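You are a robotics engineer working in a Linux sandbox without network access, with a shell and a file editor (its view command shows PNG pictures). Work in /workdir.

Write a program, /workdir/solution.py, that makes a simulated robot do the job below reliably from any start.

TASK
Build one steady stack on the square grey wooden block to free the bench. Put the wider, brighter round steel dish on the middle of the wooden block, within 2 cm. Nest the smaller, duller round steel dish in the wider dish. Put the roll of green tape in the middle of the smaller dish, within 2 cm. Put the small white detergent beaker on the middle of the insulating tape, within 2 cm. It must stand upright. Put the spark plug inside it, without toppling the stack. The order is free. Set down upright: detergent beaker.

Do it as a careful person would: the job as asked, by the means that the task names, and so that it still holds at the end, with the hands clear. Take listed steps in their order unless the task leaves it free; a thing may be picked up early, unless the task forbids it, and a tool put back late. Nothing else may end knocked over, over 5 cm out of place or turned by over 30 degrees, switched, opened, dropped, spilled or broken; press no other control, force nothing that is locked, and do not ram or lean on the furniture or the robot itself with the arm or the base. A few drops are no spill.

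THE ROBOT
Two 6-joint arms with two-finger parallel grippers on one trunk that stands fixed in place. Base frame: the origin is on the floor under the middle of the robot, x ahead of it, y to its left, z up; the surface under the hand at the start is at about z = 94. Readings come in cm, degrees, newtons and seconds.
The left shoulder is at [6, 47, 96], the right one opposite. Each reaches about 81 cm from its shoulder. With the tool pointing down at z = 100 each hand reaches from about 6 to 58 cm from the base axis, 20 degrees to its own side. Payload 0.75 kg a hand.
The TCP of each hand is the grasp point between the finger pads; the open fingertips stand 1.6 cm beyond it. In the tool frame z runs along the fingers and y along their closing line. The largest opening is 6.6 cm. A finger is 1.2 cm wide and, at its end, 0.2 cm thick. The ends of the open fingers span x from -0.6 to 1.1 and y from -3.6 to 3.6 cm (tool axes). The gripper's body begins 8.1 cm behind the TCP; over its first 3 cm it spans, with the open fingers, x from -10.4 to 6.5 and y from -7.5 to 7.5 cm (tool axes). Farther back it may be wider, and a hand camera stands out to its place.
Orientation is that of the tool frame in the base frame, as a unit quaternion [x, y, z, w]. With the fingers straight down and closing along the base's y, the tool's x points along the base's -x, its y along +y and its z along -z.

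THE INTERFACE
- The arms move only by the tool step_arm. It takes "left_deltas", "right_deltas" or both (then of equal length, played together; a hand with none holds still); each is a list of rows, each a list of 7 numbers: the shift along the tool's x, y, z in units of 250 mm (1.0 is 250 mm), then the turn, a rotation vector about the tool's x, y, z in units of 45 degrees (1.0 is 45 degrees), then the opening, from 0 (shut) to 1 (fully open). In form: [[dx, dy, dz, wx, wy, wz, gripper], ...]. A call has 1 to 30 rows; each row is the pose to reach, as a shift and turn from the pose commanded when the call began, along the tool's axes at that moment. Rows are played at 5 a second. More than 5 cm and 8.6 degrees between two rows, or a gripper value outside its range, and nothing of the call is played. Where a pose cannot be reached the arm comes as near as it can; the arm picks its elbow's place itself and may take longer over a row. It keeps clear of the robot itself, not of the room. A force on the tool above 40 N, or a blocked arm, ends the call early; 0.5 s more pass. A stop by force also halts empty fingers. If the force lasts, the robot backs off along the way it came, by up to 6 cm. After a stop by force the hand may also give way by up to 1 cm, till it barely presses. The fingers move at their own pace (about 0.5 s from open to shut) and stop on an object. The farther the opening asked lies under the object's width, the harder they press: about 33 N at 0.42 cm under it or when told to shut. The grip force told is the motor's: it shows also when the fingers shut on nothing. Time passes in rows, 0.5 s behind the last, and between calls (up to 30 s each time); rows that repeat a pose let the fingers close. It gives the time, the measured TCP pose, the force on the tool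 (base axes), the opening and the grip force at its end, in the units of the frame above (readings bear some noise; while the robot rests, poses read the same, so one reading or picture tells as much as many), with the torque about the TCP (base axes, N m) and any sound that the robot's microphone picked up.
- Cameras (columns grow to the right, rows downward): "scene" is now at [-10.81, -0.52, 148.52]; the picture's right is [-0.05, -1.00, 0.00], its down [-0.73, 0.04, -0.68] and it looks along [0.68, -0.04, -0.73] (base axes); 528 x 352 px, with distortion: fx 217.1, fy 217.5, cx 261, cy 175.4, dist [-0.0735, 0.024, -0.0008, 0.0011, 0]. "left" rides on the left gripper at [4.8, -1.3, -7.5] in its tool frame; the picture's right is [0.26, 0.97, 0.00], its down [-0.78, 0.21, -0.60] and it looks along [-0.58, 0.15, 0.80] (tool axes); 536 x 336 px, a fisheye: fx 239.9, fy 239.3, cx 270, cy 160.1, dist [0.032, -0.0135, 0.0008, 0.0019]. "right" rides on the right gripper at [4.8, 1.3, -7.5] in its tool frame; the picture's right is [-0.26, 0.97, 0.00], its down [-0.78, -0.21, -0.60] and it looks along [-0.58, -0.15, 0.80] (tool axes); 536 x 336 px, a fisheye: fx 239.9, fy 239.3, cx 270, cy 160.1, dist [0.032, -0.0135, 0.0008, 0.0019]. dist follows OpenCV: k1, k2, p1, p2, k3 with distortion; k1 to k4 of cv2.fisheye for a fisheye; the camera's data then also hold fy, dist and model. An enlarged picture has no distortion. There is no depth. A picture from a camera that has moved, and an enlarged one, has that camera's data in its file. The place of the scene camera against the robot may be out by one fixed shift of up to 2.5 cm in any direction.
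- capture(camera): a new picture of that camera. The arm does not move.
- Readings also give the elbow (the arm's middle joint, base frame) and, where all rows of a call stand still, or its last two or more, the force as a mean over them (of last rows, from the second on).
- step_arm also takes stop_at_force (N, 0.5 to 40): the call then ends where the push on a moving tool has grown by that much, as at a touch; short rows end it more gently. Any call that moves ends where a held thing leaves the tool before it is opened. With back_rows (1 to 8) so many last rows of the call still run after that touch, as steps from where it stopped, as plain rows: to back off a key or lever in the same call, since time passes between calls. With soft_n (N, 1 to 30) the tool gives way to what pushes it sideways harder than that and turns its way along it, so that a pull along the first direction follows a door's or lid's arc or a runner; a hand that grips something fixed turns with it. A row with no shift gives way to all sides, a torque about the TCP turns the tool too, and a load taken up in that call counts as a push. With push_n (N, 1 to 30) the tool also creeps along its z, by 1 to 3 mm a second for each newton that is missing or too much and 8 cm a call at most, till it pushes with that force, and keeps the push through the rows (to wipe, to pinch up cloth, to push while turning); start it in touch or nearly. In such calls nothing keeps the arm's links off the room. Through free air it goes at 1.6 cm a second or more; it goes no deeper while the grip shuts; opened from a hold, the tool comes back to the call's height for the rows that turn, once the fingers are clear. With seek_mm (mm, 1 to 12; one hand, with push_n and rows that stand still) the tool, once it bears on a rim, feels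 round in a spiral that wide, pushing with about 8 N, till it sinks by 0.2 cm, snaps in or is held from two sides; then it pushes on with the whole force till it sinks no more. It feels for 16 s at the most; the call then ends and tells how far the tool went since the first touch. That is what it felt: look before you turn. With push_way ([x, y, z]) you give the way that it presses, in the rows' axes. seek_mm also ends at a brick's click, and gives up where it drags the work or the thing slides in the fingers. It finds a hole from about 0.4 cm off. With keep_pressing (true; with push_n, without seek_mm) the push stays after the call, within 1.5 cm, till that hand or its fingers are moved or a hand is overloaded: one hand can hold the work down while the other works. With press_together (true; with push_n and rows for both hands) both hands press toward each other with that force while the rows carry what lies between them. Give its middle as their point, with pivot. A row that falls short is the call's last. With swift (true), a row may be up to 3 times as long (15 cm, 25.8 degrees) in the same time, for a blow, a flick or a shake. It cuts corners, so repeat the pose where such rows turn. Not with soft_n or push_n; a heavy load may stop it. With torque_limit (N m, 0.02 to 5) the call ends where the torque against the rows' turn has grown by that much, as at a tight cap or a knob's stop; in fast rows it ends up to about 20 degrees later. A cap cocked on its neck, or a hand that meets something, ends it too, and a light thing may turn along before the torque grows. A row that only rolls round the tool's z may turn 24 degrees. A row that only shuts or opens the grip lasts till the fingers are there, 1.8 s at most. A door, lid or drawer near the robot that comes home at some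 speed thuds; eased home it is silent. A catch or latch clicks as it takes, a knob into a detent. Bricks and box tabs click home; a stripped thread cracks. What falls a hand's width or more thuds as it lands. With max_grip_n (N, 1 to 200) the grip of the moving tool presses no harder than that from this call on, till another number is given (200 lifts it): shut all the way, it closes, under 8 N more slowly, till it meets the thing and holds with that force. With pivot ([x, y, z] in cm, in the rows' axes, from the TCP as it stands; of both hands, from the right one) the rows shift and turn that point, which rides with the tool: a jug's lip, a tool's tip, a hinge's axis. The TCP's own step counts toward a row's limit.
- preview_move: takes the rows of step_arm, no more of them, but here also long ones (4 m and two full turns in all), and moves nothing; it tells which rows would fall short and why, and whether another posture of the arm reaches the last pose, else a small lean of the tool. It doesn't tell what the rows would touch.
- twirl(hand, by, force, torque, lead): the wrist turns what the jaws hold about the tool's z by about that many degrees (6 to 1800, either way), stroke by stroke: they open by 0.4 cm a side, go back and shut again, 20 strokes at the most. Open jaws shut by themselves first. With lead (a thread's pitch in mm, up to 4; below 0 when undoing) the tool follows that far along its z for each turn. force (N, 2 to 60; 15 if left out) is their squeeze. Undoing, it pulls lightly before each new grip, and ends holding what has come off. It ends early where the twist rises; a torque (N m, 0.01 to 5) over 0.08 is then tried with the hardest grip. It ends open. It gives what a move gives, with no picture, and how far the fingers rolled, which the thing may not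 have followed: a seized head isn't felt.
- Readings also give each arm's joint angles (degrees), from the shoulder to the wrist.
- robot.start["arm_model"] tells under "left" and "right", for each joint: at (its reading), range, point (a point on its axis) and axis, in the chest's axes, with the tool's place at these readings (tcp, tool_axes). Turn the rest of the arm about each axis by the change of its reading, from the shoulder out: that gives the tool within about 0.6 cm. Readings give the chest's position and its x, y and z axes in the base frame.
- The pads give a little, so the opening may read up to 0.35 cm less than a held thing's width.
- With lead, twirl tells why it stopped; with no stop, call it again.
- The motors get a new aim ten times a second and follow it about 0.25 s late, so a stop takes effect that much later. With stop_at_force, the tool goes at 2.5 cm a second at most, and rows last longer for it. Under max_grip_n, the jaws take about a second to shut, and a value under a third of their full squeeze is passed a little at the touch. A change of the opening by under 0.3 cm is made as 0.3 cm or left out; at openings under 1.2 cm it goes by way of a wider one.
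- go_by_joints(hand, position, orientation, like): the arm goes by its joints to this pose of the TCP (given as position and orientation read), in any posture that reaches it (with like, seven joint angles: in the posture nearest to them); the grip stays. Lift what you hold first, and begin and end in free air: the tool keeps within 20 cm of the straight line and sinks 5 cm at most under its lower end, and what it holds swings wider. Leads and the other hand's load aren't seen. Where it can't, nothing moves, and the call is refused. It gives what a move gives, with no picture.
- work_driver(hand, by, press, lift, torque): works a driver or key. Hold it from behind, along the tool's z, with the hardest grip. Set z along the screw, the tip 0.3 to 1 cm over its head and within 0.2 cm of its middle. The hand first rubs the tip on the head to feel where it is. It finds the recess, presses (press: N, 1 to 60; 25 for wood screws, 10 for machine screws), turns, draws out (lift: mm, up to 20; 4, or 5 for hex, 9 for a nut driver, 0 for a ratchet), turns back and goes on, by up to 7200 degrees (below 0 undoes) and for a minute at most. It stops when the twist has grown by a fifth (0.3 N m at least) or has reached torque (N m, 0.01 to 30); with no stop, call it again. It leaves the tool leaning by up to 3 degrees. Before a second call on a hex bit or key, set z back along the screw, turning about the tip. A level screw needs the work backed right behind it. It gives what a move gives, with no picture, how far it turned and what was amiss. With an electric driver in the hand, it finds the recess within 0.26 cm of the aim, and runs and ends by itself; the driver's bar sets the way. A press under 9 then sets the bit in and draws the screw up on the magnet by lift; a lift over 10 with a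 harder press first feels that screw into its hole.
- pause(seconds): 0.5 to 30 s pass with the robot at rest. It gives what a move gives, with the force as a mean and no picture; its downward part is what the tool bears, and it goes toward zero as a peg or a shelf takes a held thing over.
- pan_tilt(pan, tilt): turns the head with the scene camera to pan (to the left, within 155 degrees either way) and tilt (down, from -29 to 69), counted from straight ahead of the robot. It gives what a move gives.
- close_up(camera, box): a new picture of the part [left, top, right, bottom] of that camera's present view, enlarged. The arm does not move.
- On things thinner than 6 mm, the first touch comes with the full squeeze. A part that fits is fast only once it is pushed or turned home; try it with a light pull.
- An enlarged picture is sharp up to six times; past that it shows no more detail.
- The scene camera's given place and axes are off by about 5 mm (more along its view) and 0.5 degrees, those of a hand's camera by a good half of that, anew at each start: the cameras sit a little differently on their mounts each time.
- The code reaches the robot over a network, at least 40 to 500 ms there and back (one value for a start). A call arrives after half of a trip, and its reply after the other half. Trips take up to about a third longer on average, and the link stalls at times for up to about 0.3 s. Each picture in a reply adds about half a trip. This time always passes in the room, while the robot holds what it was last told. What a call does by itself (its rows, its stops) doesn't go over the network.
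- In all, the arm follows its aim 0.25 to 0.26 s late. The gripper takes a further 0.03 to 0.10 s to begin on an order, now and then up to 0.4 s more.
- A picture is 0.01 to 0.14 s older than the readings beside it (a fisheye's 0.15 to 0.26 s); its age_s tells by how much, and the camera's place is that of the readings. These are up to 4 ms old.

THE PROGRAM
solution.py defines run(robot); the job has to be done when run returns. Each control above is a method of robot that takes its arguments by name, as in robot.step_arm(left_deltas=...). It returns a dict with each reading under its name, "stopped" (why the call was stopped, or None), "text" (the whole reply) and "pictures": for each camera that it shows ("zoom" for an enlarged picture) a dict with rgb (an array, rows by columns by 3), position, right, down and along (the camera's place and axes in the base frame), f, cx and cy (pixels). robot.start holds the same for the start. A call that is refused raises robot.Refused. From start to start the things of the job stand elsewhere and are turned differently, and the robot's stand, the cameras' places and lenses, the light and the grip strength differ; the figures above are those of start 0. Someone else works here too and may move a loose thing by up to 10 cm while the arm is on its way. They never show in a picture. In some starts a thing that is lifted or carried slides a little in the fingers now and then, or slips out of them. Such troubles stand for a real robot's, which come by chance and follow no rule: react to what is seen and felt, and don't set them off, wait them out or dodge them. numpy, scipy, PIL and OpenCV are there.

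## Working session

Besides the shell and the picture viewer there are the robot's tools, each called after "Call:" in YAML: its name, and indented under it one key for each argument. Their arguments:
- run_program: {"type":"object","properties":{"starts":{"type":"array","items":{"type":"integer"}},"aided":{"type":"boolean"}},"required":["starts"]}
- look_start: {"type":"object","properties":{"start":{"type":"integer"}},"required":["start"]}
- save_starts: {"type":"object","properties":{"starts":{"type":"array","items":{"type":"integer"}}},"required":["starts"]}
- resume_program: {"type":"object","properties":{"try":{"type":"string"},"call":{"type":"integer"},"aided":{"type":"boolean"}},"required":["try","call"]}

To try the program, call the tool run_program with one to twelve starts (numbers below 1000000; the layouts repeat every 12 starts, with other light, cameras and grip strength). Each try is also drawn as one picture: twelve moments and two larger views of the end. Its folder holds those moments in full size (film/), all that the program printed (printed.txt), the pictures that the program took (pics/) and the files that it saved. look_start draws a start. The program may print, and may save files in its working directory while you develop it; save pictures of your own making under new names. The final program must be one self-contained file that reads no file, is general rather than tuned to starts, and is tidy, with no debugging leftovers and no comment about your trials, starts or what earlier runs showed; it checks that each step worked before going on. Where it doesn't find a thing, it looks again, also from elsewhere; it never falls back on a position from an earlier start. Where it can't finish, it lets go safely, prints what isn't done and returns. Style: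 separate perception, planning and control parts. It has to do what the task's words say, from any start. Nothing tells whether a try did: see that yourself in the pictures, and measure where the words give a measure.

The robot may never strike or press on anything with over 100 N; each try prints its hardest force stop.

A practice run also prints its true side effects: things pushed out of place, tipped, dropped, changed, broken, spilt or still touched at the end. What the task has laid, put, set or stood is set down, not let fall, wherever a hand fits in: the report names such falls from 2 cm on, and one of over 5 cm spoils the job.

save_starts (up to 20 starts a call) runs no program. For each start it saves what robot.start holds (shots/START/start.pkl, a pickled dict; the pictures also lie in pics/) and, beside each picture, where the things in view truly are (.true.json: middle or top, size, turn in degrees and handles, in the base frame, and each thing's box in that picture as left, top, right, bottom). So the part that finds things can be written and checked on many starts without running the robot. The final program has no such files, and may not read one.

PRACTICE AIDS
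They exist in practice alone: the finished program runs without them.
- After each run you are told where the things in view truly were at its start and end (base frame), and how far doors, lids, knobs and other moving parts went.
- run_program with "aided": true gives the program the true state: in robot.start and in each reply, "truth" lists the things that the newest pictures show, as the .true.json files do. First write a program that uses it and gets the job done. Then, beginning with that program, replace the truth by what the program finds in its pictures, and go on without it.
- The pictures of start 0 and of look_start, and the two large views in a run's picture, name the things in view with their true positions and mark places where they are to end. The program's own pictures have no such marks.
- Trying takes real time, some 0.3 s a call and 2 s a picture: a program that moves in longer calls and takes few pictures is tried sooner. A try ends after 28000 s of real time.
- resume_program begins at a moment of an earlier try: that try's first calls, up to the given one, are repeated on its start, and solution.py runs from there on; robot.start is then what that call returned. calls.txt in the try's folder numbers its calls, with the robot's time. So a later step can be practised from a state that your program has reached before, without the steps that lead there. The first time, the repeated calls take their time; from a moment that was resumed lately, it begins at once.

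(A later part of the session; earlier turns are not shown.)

Call:
run_program:
  starts: [0,1,4,5,6,7]
  aided: true

```text
start 0: the program ran to its end; ended at 306 s after 150 calls; force stops 0; side effects: none; picture: runs/010_start0/film.png
truly, at the start (base frame, cm): steel parts dish middle [31.8, -31.6, 96.1], turned -92.0 degrees; wood offcut middle [30.5, -10.7, 96.5], turned -29.0 degrees; oil dish middle [32.4, 22.2, 95.7], turned 130.0 degrees; insulating tape middle [48.5, -2.8, 94.9], turned -160.0 degrees; beaker of detergent middle [46.7, -12.6, 97.8], turned 141.0 degrees; spark plug middle [39.3, 8.2, 95.2], turned 154.0 degrees; oiling brush middle [51.9, -31.5, 94.7], turned 90.0 degrees; steel wash tray middle [62.5, -30.5, 97.7], turned -90.0 degrees
truly, at the end (base frame, cm): steel parts dish middle [30.2, -10.1, 101.1], turned 8.0 degrees; wood offcut middle [30.5, -10.7, 96.5], turned -29.0 degrees; oil dish middle [30.2, -10.1, 102.1], turned -46.0 degrees; insulating tape middle [30.4, -10.3, 101.7], turned -168.0 degrees; beaker of detergent middle [30.1, -10.5, 106.5], turned 153.0 degrees; spark plug middle [30.2, -10.9, 106.7], turned -82.0 degrees; oiling brush middle [51.9, -31.5, 94.7], turned 90.0 degrees; empty clutch basket middle [59.0, -51.5, 96.6], turned -90.0 degrees; cork-lined clutch plate middle [58.0, -64.0, 94.2], turned -60.0 degrees; steel wash tray middle [62.5, -30.5, 97.7], turned -90.0 degrees
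The stack is complete.
real 557 s, 45 looks

start 1: the program ran to its end; ended at 225 s after 121 calls; force stops 0; side effects: none; picture: runs/010_start1/film.png
truly, at the start (base frame, cm): steel parts dish middle [40.1, -12.3, 96.1], turned -167.0 degrees; wood offcut middle [37.8, 21.5, 96.5], turned -174.0 degrees; oil dish middle [42.6, 38.5, 95.7], turned 113.0 degrees; insulating tape middle [50.1, 17.0, 94.9], turned -9.0 degrees; beaker of detergent middle [47.4, 6.7, 97.8], turned 86.0 degrees; spark plug middle [54.0, 34.2, 95.2], turned -90.0 degrees; plastic water pitcher middle [42.5, -71.5, 103.3], turned 0.0 degrees; cork-lined clutch plate middle [63.0, -39.0, 94.2], turned -60.0 degrees; cork-lined clutch plate middle [64.0, -50.5, 94.2], turned -78.0 degrees; empty clutch basket middle [64.0, -26.5, 96.6], turned -90.0 degrees
truly, at the end (base frame, cm): steel parts dish middle [37.5, 21.8, 101.1], turned -149.0 degrees; wood offcut middle [37.8, 21.5, 96.5], turned -174.0 degrees; oil dish middle [37.6, 21.8, 102.1], turned 131.0 degrees; insulating tape middle [37.6, 21.6, 101.7], turned -1.0 degrees; beaker of detergent middle [39.0, 21.5, 106.5], turned 67.0 degrees; spark plug middle [39.4, 21.3, 106.7], turned -21.0 degrees; plastic water pitcher middle [42.5, -71.5, 103.3], turned 0.0 degrees; cork-lined clutch plate middle [63.0, -39.0, 94.2], turned -60.0 degrees; cork-lined clutch plate middle [64.0, -50.5, 94.2], turned -78.0 degrees; empty clutch basket middle [64.0, -26.5, 96.6], turned -90.0 degrees
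The stack is complete.
real 411 s, 40 looks; #38 beaker of moved 1.5

start 4: the program ran to its end; ended at 64 s after 31 calls; force stops 0; side effects: none; picture: runs/010_start4/film.png
truly, at the start (base frame, cm): steel parts dish middle [38.2, -9.8, 96.1], turned 135.0 degrees; wood offcut middle [36.2, 11.9, 96.5], turned 13.0 degrees; oil dish middle [36.7, 33.1, 95.7], turned 98.0 degrees; insulating tape middle [49.8, 19.9, 94.9], turned 130.0 degrees; beaker of detergent middle [50.7, 7.9, 97.8], turned -122.0 degrees; spark plug middle [50.0, 30.2, 95.2], turned 93.0 degrees; plastic water pitcher middle [42.5, -76.5, 103.3], turned 0.0 degrees; cork-lined clutch plate middle [63.0, -44.0, 94.2], turned -60.0 degrees; cork-lined clutch plate middle [64.0, -55.5, 94.2], turned -78.0 degrees; empty clutch basket middle [64.0, -31.5, 96.6], turned -90.0 degrees
truly, at the end (base frame, cm): steel parts dish middle [38.2, -9.8, 96.1], turned 135.0 degrees; wood offcut middle [36.2, 11.9, 96.5], turned 13.0 degrees; oil dish middle [36.7, 33.1, 95.7], turned 98.0 degrees; insulating tape middle [49.8, 19.9, 94.9], turned 130.0 degrees; beaker of detergent middle [50.7, 7.9, 97.8], turned -122.0 degrees; spark plug middle [50.0, 30.2, 95.2], turned 93.0 degrees; plastic water pitcher middle [42.5, -76.5, 103.3], turned 0.0 degrees; cork-lined clutch plate middle [63.0, -44.0, 94.2], turned -60.0 degrees; cork-lined clutch plate middle [64.0, -55.5, 94.2], turned -78.0 degrees; empty clutch basket middle [64.0, -31.5, 96.6], turned -90.0 degrees
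Stopping: no hand can take the wide dish to its place.
Not in place: wide dish, small dish, tape, beaker, spark plug.
real 131 s, 9 looks; #3 lost wooden block; #3 lost spark plug; #6 lost wooden block

start 5: the program ran to its end; ended at 355 s after 144 calls; force stops 0; side effects: parts dish was dropped, not set down; steel parts dish was let fall 4 cm into its place; picture: runs/010_start5/film.png
truly, at the start (base frame, cm): steel parts dish middle [39.0, -5.9, 96.1], turned 104.0 degrees; wood offcut middle [34.5, 13.3, 96.5], turned -95.0 degrees; oil dish middle [41.5, 33.3, 95.7], turned 106.0 degrees; insulating tape middle [49.6, 19.7, 94.9], turned 26.0 degrees; beaker of detergent middle [51.8, 9.4, 97.8], turned -57.0 degrees; spark plug middle [54.5, 36.7, 95.2], turned 177.0 degrees; plastic water pitcher middle [42.5, -76.5, 103.3], turned 0.0 degrees; cork-lined clutch plate middle [63.0, -44.0, 94.2], turned -60.0 degrees; cork-lined clutch plate middle [64.0, -55.5, 94.2], turned -78.0 degrees; empty clutch basket middle [64.0, -31.5, 96.6], turned -90.0 degrees
truly, at the end (base frame, cm): steel parts dish middle [36.6, 23.1, 97.8], turned 88.0 degrees; wood offcut middle [34.3, 12.0, 96.5], turned -96.0 degrees; oil dish middle [42.6, 35.5, 95.7], turned 103.0 degrees; insulating tape middle [49.6, 19.7, 94.9], turned 26.0 degrees; beaker of detergent middle [51.8, 9.4, 97.8], turned -57.0 degrees; spark plug middle [54.5, 36.7, 95.2], turned 177.0 degrees; plastic water pitcher middle [42.5, -76.5, 103.3], turned 0.0 degrees; cork-lined clutch plate middle [63.0, -44.0, 94.2], turned -60.0 degrees; cork-lined clutch plate middle [64.0, -55.5, 94.2], turned -78.0 degrees; empty clutch basket middle [64.0, -31.5, 96.6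], turned -90.0 degrees
Stopping: not found: wide dish.
Not in place: wide dish, small dish, tape, beaker, spark plug.
real 752 s, 41 looks; #9 the wooden block is not seen in its place; #10 lost wooden block; #16 lost wooden block; #21 the wide dish is not seen in the hand; #24 wood offc moved 0.7; #24 the wide dish is not seen in the hand; #27 the wide dish is not seen in the hand; #28 the left arm stopped early: stopped in row 8 (left hand): the held thi

start 6: the program ran to its end; ended at 355 s after 170 calls; force stops 0; side effects: none; picture: runs/010_start6/film.png
truly, at the start (base frame, cm): steel parts dish middle [37.6, -6.8, 96.1], turned -171.0 degrees; wood offcut middle [34.7, 23.9, 96.5], turned -175.0 degrees; oil dish middle [38.6, 50.9, 95.7], turned -119.0 degrees; insulating tape middle [44.0, 36.8, 94.9], turned 119.0 degrees; beaker of detergent middle [49.5, 18.6, 97.8], turned 151.0 degrees; spark plug middle [54.9, 47.8, 95.2], turned 54.0 degrees; plastic water pitcher middle [42.5, -66.5, 103.3], turned 0.0 degrees; cork-lined clutch plate middle [64.0, -45.5, 94.2], turned -78.0 degrees; cork-lined clutch plate middle [63.0, -34.0, 94.2], turned -60.0 degrees; vice jaw middle [30.0, -88.0, 101.0], slid to 0.0 (shut 0.0, open 8.0); vice screw bar middle [22.5, -88.0, 98.6], turned to 0.0 degrees (shut 0.0, open 200.0)
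truly, at the end (base frame, cm): steel parts dish middle [34.7, 23.6, 101.1], turned -165.0 degrees; wood offcut middle [34.8, 23.8, 96.5], turned -175.0 degrees; oil dish middle [34.9, 23.7, 102.1], turned 23.0 degrees; insulating tape middle [34.8, 23.6, 101.7], turned -21.0 degrees; beaker of detergent middle [34.9, 23.8, 106.5], turned 136.0 degrees; spark plug middle [35.2, 23.4, 106.7], turned -40.0 degrees; plastic water pitcher middle [42.5, -66.5, 103.3], turned 0.0 degrees; cork-lined clutch plate middle [64.0, -45.5, 94.2], turned -78.0 degrees; cork-lined clutch plate middle [63.0, -34.0, 94.2], turned -60.0 degrees; vice jaw middle [30.0, -88.0, 101.0], slid to 0.0 (shut 0.0, open 8.0); vice screw bar middle [22.5, -88.0, 98.6], turned to 0.0 degrees (shut 0.0, open 200.0)
truly, parts that move: vice jaw slides from 0 (shut) to 80 (open) mm: 0 at the start, 0 to 0 on the way, 0 at the end; vice screw bar turns from 0 (shut) to 200 (open) degrees: 0 at the start, 0 to 0 on the way, 0 at the end; parts scale tare button slides from 0 (shut) to 2 (open) mm: -0 at the start, -0 to -0 on the way, -0 at the end
The stack is complete.
real 696 s, 60 looks; #33 the pose is out of reach; #34 the pose is out of reach; #35 the pose is out of reach; #36 the pose is out of reach; #37 the pose is out of reach; #38 the pose is out of reach; #39 the pose is out of reach; #40 the pose is out of reach

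start 7: the program ran to its end; ended at 428 s after 192 calls; force stops 0; side effects: none; picture: runs/010_start7/film.png
truly, at the start (base frame, cm): steel parts dish middle [60.8, 39.2, 96.1], turned 129.0 degrees; wood offcut middle [28.3, 56.4, 96.5], turned -50.0 degrees; oil dish middle [16.1, 80.4, 95.7], turned -141.0 degrees; insulating tape middle [41.7, 65.8, 94.9], turned 61.0 degrees; beaker of detergent middle [49.5, 60.8, 97.8], turned -45.0 degrees; spark plug middle [35.0, 74.4, 95.2], turned -54.0 degrees
truly, at the end (base frame, cm): steel parts dish middle [28.1, 56.1, 101.1], turned 102.0 degrees; wood offcut middle [28.3, 56.4, 96.5], turned -50.0 degrees; oil dish middle [27.9, 56.1, 102.1], turned 61.0 degrees; insulating tape middle [27.9, 56.1, 101.7], turned 81.0 degrees; beaker of detergent middle [27.9, 55.6, 106.5], turned -6.0 degrees; spark plug middle [28.1, 55.3, 106.6], turned -42.0 degrees; oiling brush middle [66.0, 49.8, 94.7], turned 135.0 degrees
Stopping: not found: wide dish.
Not in place: wide dish, small dish, tape, beaker, spark plug.
real 796 s, 61 looks; #2 lost beaker; #35 the spark plug is not seen in its place; #37 the spark plug is not seen in its place; #40 the fingers did not close on the spark plug; #40 spark plu moved 0.8; #52 lost wide dish; #55 lost beaker
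```

```bash
cd /workdir && ls && wc -l src/*.py dev/*.py && cat src/a_geometry.py src/b_models.py
```

```text
__pycache__
build.sh
dev
pics
runs
shots
solution.py
src
start0
   106 src/a_geometry.py
   273 src/b_models.py
   433 src/c_perception.py
   355 src/d_planning.py
   175 src/e_control.py
   353 src/f_task.py
    24 dev/b1.py
    74 dev/base.py
    36 dev/common.py
    15 dev/d1.py
    14 dev/d2.py
    16 dev/d3.py
     7 dev/d4.py
   123 dev/debug.py
    13 dev/e1.py
    29 dev/e2.py
    68 dev/f1.py
     8 dev/g1.py
    12 dev/k1.py
    37 dev/kin.py
    11 dev/lay.py
    14 dev/m1.py
    17 dev/m2.py
    16 dev/m3.py
    13 dev/mont.py
    28 dev/p1.py
    22 dev/p2.py
    12 dev/sheet.py
    27 dev/t1.py
    54 dev/t2.py
    42 dev/t3.py
    23 dev/t4.py
    19 dev/t5.py
    26 dev/t6.py
    39 dev/t7.py
    23 dev/t8.py
    81 dev/vis.py
  2638 total
"""Stack two dishes, a roll of tape, a beaker and a spark plug on a wooden block.

Lengths are in cm, angles in degrees, poses are 4x4 matrices in the base frame.

Models       shapes of the things and of the gripper
Perception   finds and tracks the things by fitting their outlines to pictures
Planning     chooses a hand, a grasp and clear, reachable ways
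Control      moves the arms and works the cameras
Task         pick, place, check and recover
"""
from dataclasses import dataclass, replace
from functools import cached_property
from itertools import product, takewhile

import cv2
import numpy as np
from scipy.ndimage import maximum_filter
from scipy.spatial import ConvexHull
from scipy.spatial.transform import Rotation

# ============================================================================
# Geometry
# ============================================================================

X, Y, Z = np.eye(3)


def norm(v):
    return np.linalg.norm(v, axis=-1)


def unit(v):
    return v / (norm(v)[..., None] + 1e-12)


def angle_between(a, b):
    return np.degrees(np.arccos(np.clip((unit(a) * unit(b)).sum(-1), -1, 1)))


def bearing(v):
    return np.degrees(np.arctan2(v[..., 1], v[..., 0]))


def shift(offset):
    offset = np.asarray(offset, float)
    pose = np.zeros(offset.shape[:-1] + (4, 4)) + np.eye(4)
    pose[..., :3, 3] = offset
    return pose


def spin(vector, pivot=(0.0, 0.0, 0.0)):
    """The turn by a rotation vector about a point."""
    vector = np.asarray(vector, float)
    pose = shift(np.zeros_like(vector))
    matrices = Rotation.from_rotvec(vector.reshape(-1, 3), degrees=True).as_matrix()
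    pose[..., :3, :3] = matrices.reshape(vector.shape + (3,))
    return shift(pivot) @ pose @ shift(np.negative(pivot))


def turn(axis, degrees, pivot=(0.0, 0.0, 0.0)):
    return spin(np.asarray(degrees, float)[..., None] * axis, pivot)


def twist(six, pivot):
    """The motion given by a shift and a rotation vector about a point."""
    return shift(six[..., :3]) @ spin(six[..., 3:], pivot)


def rotation_vector(pose):
    return Rotation.from_matrix(pose[..., :3, :3]).as_rotvec(degrees=True)


def inverse(pose):
    return np.linalg.inv(pose)


def origin(pose):
    return pose[..., :3, 3]


def z_axis(pose):
    return pose[..., :3, 2]


def rotate(pose, vectors):
    return vectors @ np.swapaxes(pose[..., :3, :3], -1, -2)


def transform(pose, points):
    """Points (n, 3) under one pose, or under each of a stack of poses."""
    return rotate(pose, points) + origin(pose)[..., None, :]


def straight_line(start, end, count):
    share = np.linspace(0, 1, count)[:, None]
    motion = np.r_[origin(end) - origin(start), rotation_vector(end @ inverse(start))]
    return twist(share * motion, origin(start)) @ start


def box_points(low, high, step):
    """Points on the faces of a box."""
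    axes = [np.linspace(a, b, int(np.ceil((b - a) / step)) + 1) for a, b in zip(low, high)]
    points = np.array(list(product(*axes)))
    return points[(np.isclose(points, low) | np.isclose(points, high)).any(1)]


# ============================================================================
# Models
# ============================================================================

BENCH_Z = 94.0


class Block:
    """A square block with softened edges; the origin is in the middle of its foot."""

    def __init__(self, side, height):
        self.half = np.array([side, side, height]) / 2
        self.radius = self.reach = side / np.sqrt(2)
        self.height = self.seat = height
        self.skin = box_points(-self.half, self.half, 2.0) + Z * height / 2

    def distance(self, points):
        excess = np.abs(points - Z * self.half[2]) - self.half
        return norm(np.maximum(excess, 0)) + np.minimum(excess.max(-1), 0)

    def outline(self, eye):
        """Points and tangents of the silhouette seen from the eye."""
        half = self.half[0] - 0.06
        along = np.linspace(-half + 0.6, half - 0.6, 22)[:, None]
        heights = np.linspace(0.5, self.height - 0.5, 7)[:, None]
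        sides = [X, Y, -X, -Y]
        facing = [eye @ side > half for side in sides]
        points, tangents = [], []
        for k, side in enumerate(sides):
            across = sides[k - 1]
            level = 0.04 if facing[k] else self.height - 0.06
            points.append(half * side + along * across + level * Z)
            tangents.append(np.tile(across, (len(along), 1)))
            if facing[k] != facing[k - 1]:
                points.append(half * (side + across) + heights * Z)
                tangents.append(np.tile(Z, (len(heights), 1)))
        return np.vstack(points), np.vstack(tangents)


class Lathe:
    """A solid of revolution about z, given by its cross-section as (radius, height) corners.

    rings are its sharp circular edges, flanks the straight stretches of its silhouette,
    and seat is the height at which it carries another thing.
    """

    CELL, MARGIN = 0.025, 1.0

    def __init__(self, section, rings, flanks, seat=0.0, spacing=0.45):
        section = np.array(section, float)
        self.rings, self.flanks, self.seat, self.spacing = rings, flanks, seat, spacing
        self.radius, self.height = section.max(0)
        self.reach = max(self.radius, -section[:, 1].min())
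        self.corner = np.array([0.0, section[:, 1].min() - self.MARGIN])
        size = ((section.max(0) + self.MARGIN - self.corner) / self.CELL).astype(int)
        solid = np.zeros(size[::-1], np.uint8)
        cv2.fillPoly(solid, [np.round((section - self.corner) / self.CELL).astype(np.int32)], 1)
        self.table = self.CELL * (cv2.distanceTransform(1 - solid, cv2.DIST_L2, 5)
                                  - cv2.distanceTransform(solid, cv2.DIST_L2, 5))
        self.skin = np.vstack([self._circle(r, h, 16)[0] for r, h in section if r > 0])

    @staticmethod
    def _circle(radius, height, count):
        angles = np.arange(count) * 2 * np.pi / count
        outward = np.stack([np.cos(angles), np.sin(angles), 0 * angles], 1)
        return radius * outward + height * Z, np.cross(Z, outward)

    def distance(self, points):
        cell = (np.stack([np.hypot(points[..., 0], points[..., 1]), points[..., 2]], -1)
                - self.corner) / self.CELL
        inside = np.clip(cell, 0, np.array(self.table.shape[::-1]) - 1)
        index = (inside + 0.5).astype(int)
        return self.table[index[..., 1], index[..., 0]] + norm(cell - inside) * self.CELL

    def outline(self, eye):
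        """Points and tangents of the edges and of the silhouette seen from the eye."""
        parts = [self._circle(r, h, max(8, round(2 * np.pi * r / self.spacing)))
                 for r, h in self.rings]
        for (r0, h0), (r1, h1) in self.flanks:
            radius_at_eye = r0 + (r1 - r0) * (eye[2] - h0) / (h1 - h0)
            if abs(radius_at_eye) >= norm(eye[:2]):
                continue
            count = max(2, round(1.5 * abs(h1 - h0) / self.spacing))
            share = (np.arange(count)[:, None] + 0.5) / count
            for sign in (-1, 1):
                angle = np.arctan2(eye[1], eye[0]) + sign * np.arccos(radius_at_eye / norm(eye[:2]))
                outward = np.array([np.cos(angle), np.sin(angle), 0.0])
                start, end = r0 * outward + h0 * Z, r1 * outward + h1 * Z
                parts.append((start + share * (end - start), np.tile(unit(end - start), (count, 1))))
        return np.vstack([p for p, _ in parts]), np.vstack([t for _, t in parts])


BLOCK_SHAPE = Block(13.0, 5.0)
WIDE_DISH_SHAPE = Lathe(
    section=[(0, 0), (4.5, 0), (4.5, 0.9), (6.55, 0.9), (7.3, 3.9), (7.4, 4.2), (7.1, 4.2),
             (6.36, 1.2), (0, 1.2)],
    rings=[(7.36, 4.22), (6.36, 1.2)], flanks=[], seat=1.4)
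SMALL_DISH_SHAPE = Lathe(
    section=[(0, 0), (5.75, 0), (6.33, 3.5), (6.1, 3.5), (5.62, 0.38), (0, 0.38)],
    rings=[(6.3, 3.5), (5.64, 0.38), (5.78, 0.1)], flanks=[], seat=0.4)
TAPE_SHAPE = Lathe(
    section=[(1.7, 0), (3.1, 0), (3.1, 1.9), (1.7, 1.9)],
    rings=[(3.1, 1.9), (2.01, 1.9), (1.7, 1.9), (3.1, 0.0)], flanks=[], seat=1.9, spacing=0.35)
BEAKER_SHAPE = Lathe(
    section=[(0, 0), (2.25, 0), (2.5, 0.4), (2.87, 7.5), (2.65, 7.5), (2.28, 0.4), (0, 0.4)],
    rings=[(2.87, 7.5), (2.65, 7.5), (2.38, 0.15)], flanks=[((2.5, 0.5), (2.87, 7.4))],
    seat=0.4, spacing=0.35)
PLUG_SHAPE = Lathe(
    section=[(0, -3.55), (0.64, -3.34), (0.64, -2.04), (0.92, -2.04), (0.92, -1.28), (1.16, -1.28),
             (1.16, -0.18), (0.59, -0.18), (0.59, 2.39), (0.24, 2.85), (0.24, 3.6), (0, 3.6)],
    rings=[(0.62, -3.34), (0.92, -2.04), (1.05, -0.18), (0.22, 3.6)],
    flanks=[((0.64, -3.3), (0.64, -2.1)), ((0.92, -2.0), (0.92, -1.32)),
            ((1.16, -1.24), (1.16, -0.22)), ((0.59, -0.12), (0.59, 2.39)),
            ((0.59, 2.39), (0.36, 2.8)), ((0.22, 2.88), (0.22, 3.55))],
    spacing=0.25)


@dataclass
class Paleness:
    """Tells a grey or white thing by an even patch on it that is lighter than its surround.

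    evenness is how much the patch may vary; with alone, the surround has to be bare bench.
    """
    patch: np.ndarray
    surround: np.ndarray
    contrast: float
    evenness: float
    alone: bool = False

    def __call__(self, view, poses):
        patch, surround = (view.project(transform(poses, p)) for p in (self.patch, self.surround))
        inner, outer = view.sample(view.lightness, patch), view.sample(view.lightness, surround)
        backdrop = np.median(outer, axis=-1)
        score = (np.clip((inner.mean(-1) - backdrop) / self.contrast, 0, 1)
                 * np.exp(-(inner.std(-1) / self.evenness) ** 2))
        if self.alone:
            score *= (1 - view.sample(view.clutter, surround).mean(-1)) ** 3
        return score


BLOCK_PALENESS = Paleness(
    patch=np.array(list(product((-5, -1.7, 1.7, 5), (-5, -1.7, 1.7, 5), [5.0]))),
    surround=np.array([(x, y, 5) for x, y in product((-8, -3, 3, 8), repeat=2) if 8 in (abs(x), abs(y))]),
    contrast=0.25, evenness=0.12)
PLUG_PALENESS = Paleness(
    patch=np.array([(-0.15, 0, 1.5), (-0.15, 0, 1.85), (-0.15, 0, 2.2)]),
    surround=np.array([(0, side * y, z) for side in (-1, 1) for y, z in (
        (2.2, -3.0), (2.4, -1.0), (2.0, 0.8), (1.7, 2.0), (1.4, 3.4), (0.7, 4.8), (0.7, -4.9))]),
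    contrast=0.45, evenness=0.6, alone=True)


STANDING = (0.3, 0.3, 0.01, 0.01, 0.01, 3.0)
ASKEW = (0.4, 0.4, 0.4, 5.0, 5.0, 5.0)


@dataclass(eq=False)
class Thing:
    """One thing of the job.

    rests lists the ways it can lie on a level surface, the usual one first, each as
    (pose, period of its turn).
    proof is the share of its outline that has to lie on edges for it to count as seen.
    paleness helps to find a thing on the bench whose outline alone is not distinct.
    pose is None while it is not known; last_place then tells where it was lost.
    doubt is how far its pose may be off, as a shift and a turn.
    confirmed says that the pictures leave no doubt that it is there.
    """
    name: str
    shape: object
    rests: list = ()
    proof: float = 0.5
    paleness: Paleness = None
    pose: np.ndarray = None
    last_place: np.ndarray = None
    doubt: tuple = STANDING
    confirmed: bool = False

    @property
    def place(self):
        return origin(self.pose)

    def distance(self, points):
        return self.shape.distance((points - self.place) @ self.pose[:3, :3])

    def skin(self):
        return transform(self.pose, self.shape.skin)

    def on_bench(self):
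        return self.skin()[:, 2].min() < BENCH_Z + 1.5

    def confirm(self):
        """Note that it has been seen in its place; if it rests as usual, its height is not in doubt."""
        self.confirmed = True
        if abs(z_axis(self.pose)[2] - z_axis(self.rests[0][0])[2]) < (0.005 if self.rests[0][1] < 360 else 0.1):
            self.doubt = STANDING

    def lose(self):
        self.last_place, self.pose, self.confirmed = self.place, None, False


def gap(points, things):
    """How far each set of points stays from the things."""
    least = np.full(points.shape[:-2], np.inf)
    for thing in things:
        near = norm(points - thing.place) < thing.shape.radius + thing.shape.height + 4
        distances = np.full(near.shape, np.inf)
        distances[near] = thing.distance(points[near])
        least = np.minimum(least, distances.min(-1))
    return least


def resting(shape, *tilts):
    """The rests of a round shape that touches a surface with its axis at each of the tilts."""
    return [(shift(-rotate(turn(Y, tilt), shape.skin)[:, 2].min() * Z) @ turn(Y, tilt), 360 if tilt else 0)
            for tilt in tilts]


def make_things():
    """The things in the order in which they are stacked."""
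    return [
        Thing("wooden block", BLOCK_SHAPE, [(np.eye(4), 90)], 0.42, BLOCK_PALENESS),
        Thing("wide dish", WIDE_DISH_SHAPE, resting(WIDE_DISH_SHAPE, 0, 12, 24, 36), 0.58),
        Thing("small dish", SMALL_DISH_SHAPE, resting(SMALL_DISH_SHAPE, 0, 12, 24, 36), 0.55),
        Thing("tape", TAPE_SHAPE, resting(TAPE_SHAPE, 0, 20, 40), 0.62),
        Thing("beaker", BEAKER_SHAPE, resting(BEAKER_SHAPE, 0, 87, 65), 0.62),
        Thing("spark plug", PLUG_SHAPE, resting(PLUG_SHAPE, 90), 0.45, PLUG_PALENESS),
    ]


class Gripper:
    """The hand in its tool frame: two wedge-shaped fingers on a rail, a camera and its mount."""

    OPEN = 6.6
    TIP = np.array([0.5, 0.0, 1.6])
    EYE = np.array([4.8, 0.0, -7.5])
    # Cross-sections of a shut finger: z, least and greatest x, inner and outer y.
    SECTIONS = np.array([(-8.0, -2.0, 2.4, 0.6, 2.6), (-4.2, -2.3, 2.7, 0.45, 2.55),
                         (-1.4, -1.02, 1.62, 0.25, 1.43), (1.6, 0.05, 1.02, -0.04, 0.1)])
    BODY = [box_points((-2.4, -7.5, -10.6), (2.4, 7.5, -8.0), 1.7),
            box_points((2.4, -2.6, -9.5), (6.2, 2.6, -6.5), 1.9),
            box_points((-11.2, -2.7, -14.5), (-5.5, 2.7, -9.0), 1.9),
            box_points((-5.5, -3.0, -21.0), (3.0, 3.0, -10.6), 3.0)]

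    @classmethod
    def corners(cls, z, opening, side):
        """The four corners of a finger's cross-section at each z."""
        low, high, inner, outer = (np.interp(z, cls.SECTIONS[:, 0], c) for c in cls.SECTIONS.T[1:])
        return np.stack([np.stack([x, side * (y + opening / 2), z], -1)
                         for x, y in ((low, inner), (high, inner), (high, outer), (low, outer))])

    @classmethod
    def fingers(cls, opening):
        z = np.r_[np.arange(1.6, -2, -0.4), np.arange(-2.2, -8, -0.8)]
        return [cls.corners(z, opening, side).reshape(-1, 3) for side in (-1, 1)]

    @classmethod
    def outline(cls, eye):
        """The silhouette of the open fingers' ends, as the hand's own camera sees it."""
        lines = []
        for side in (-1, 1):
            tip, root = cls.corners(np.array([1.6, -1.4]), cls.OPEN, side).swapaxes(0, 1)
            rays = (tip + root) / 2 - eye
            spread = rays @ np.cross(rays.mean(0), root.mean(0) - tip.mean(0)) / norm(rays)
            lines += [np.linspace(tip[k], root[k], 24)[1:] for k in (spread.argmin(), spread.argmax())]
            lines.append(np.linspace(tip[0], tip[1], 8)[1:-1])
        return np.vstack(lines), np.vstack([unit(np.gradient(line, axis=0)) for line in lines])

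    @staticmethod
    def distance(points):
        """The outline is all in sight of the hand's camera, so nothing of it counts as hidden."""
        return np.ones(points.shape[:-1])
```

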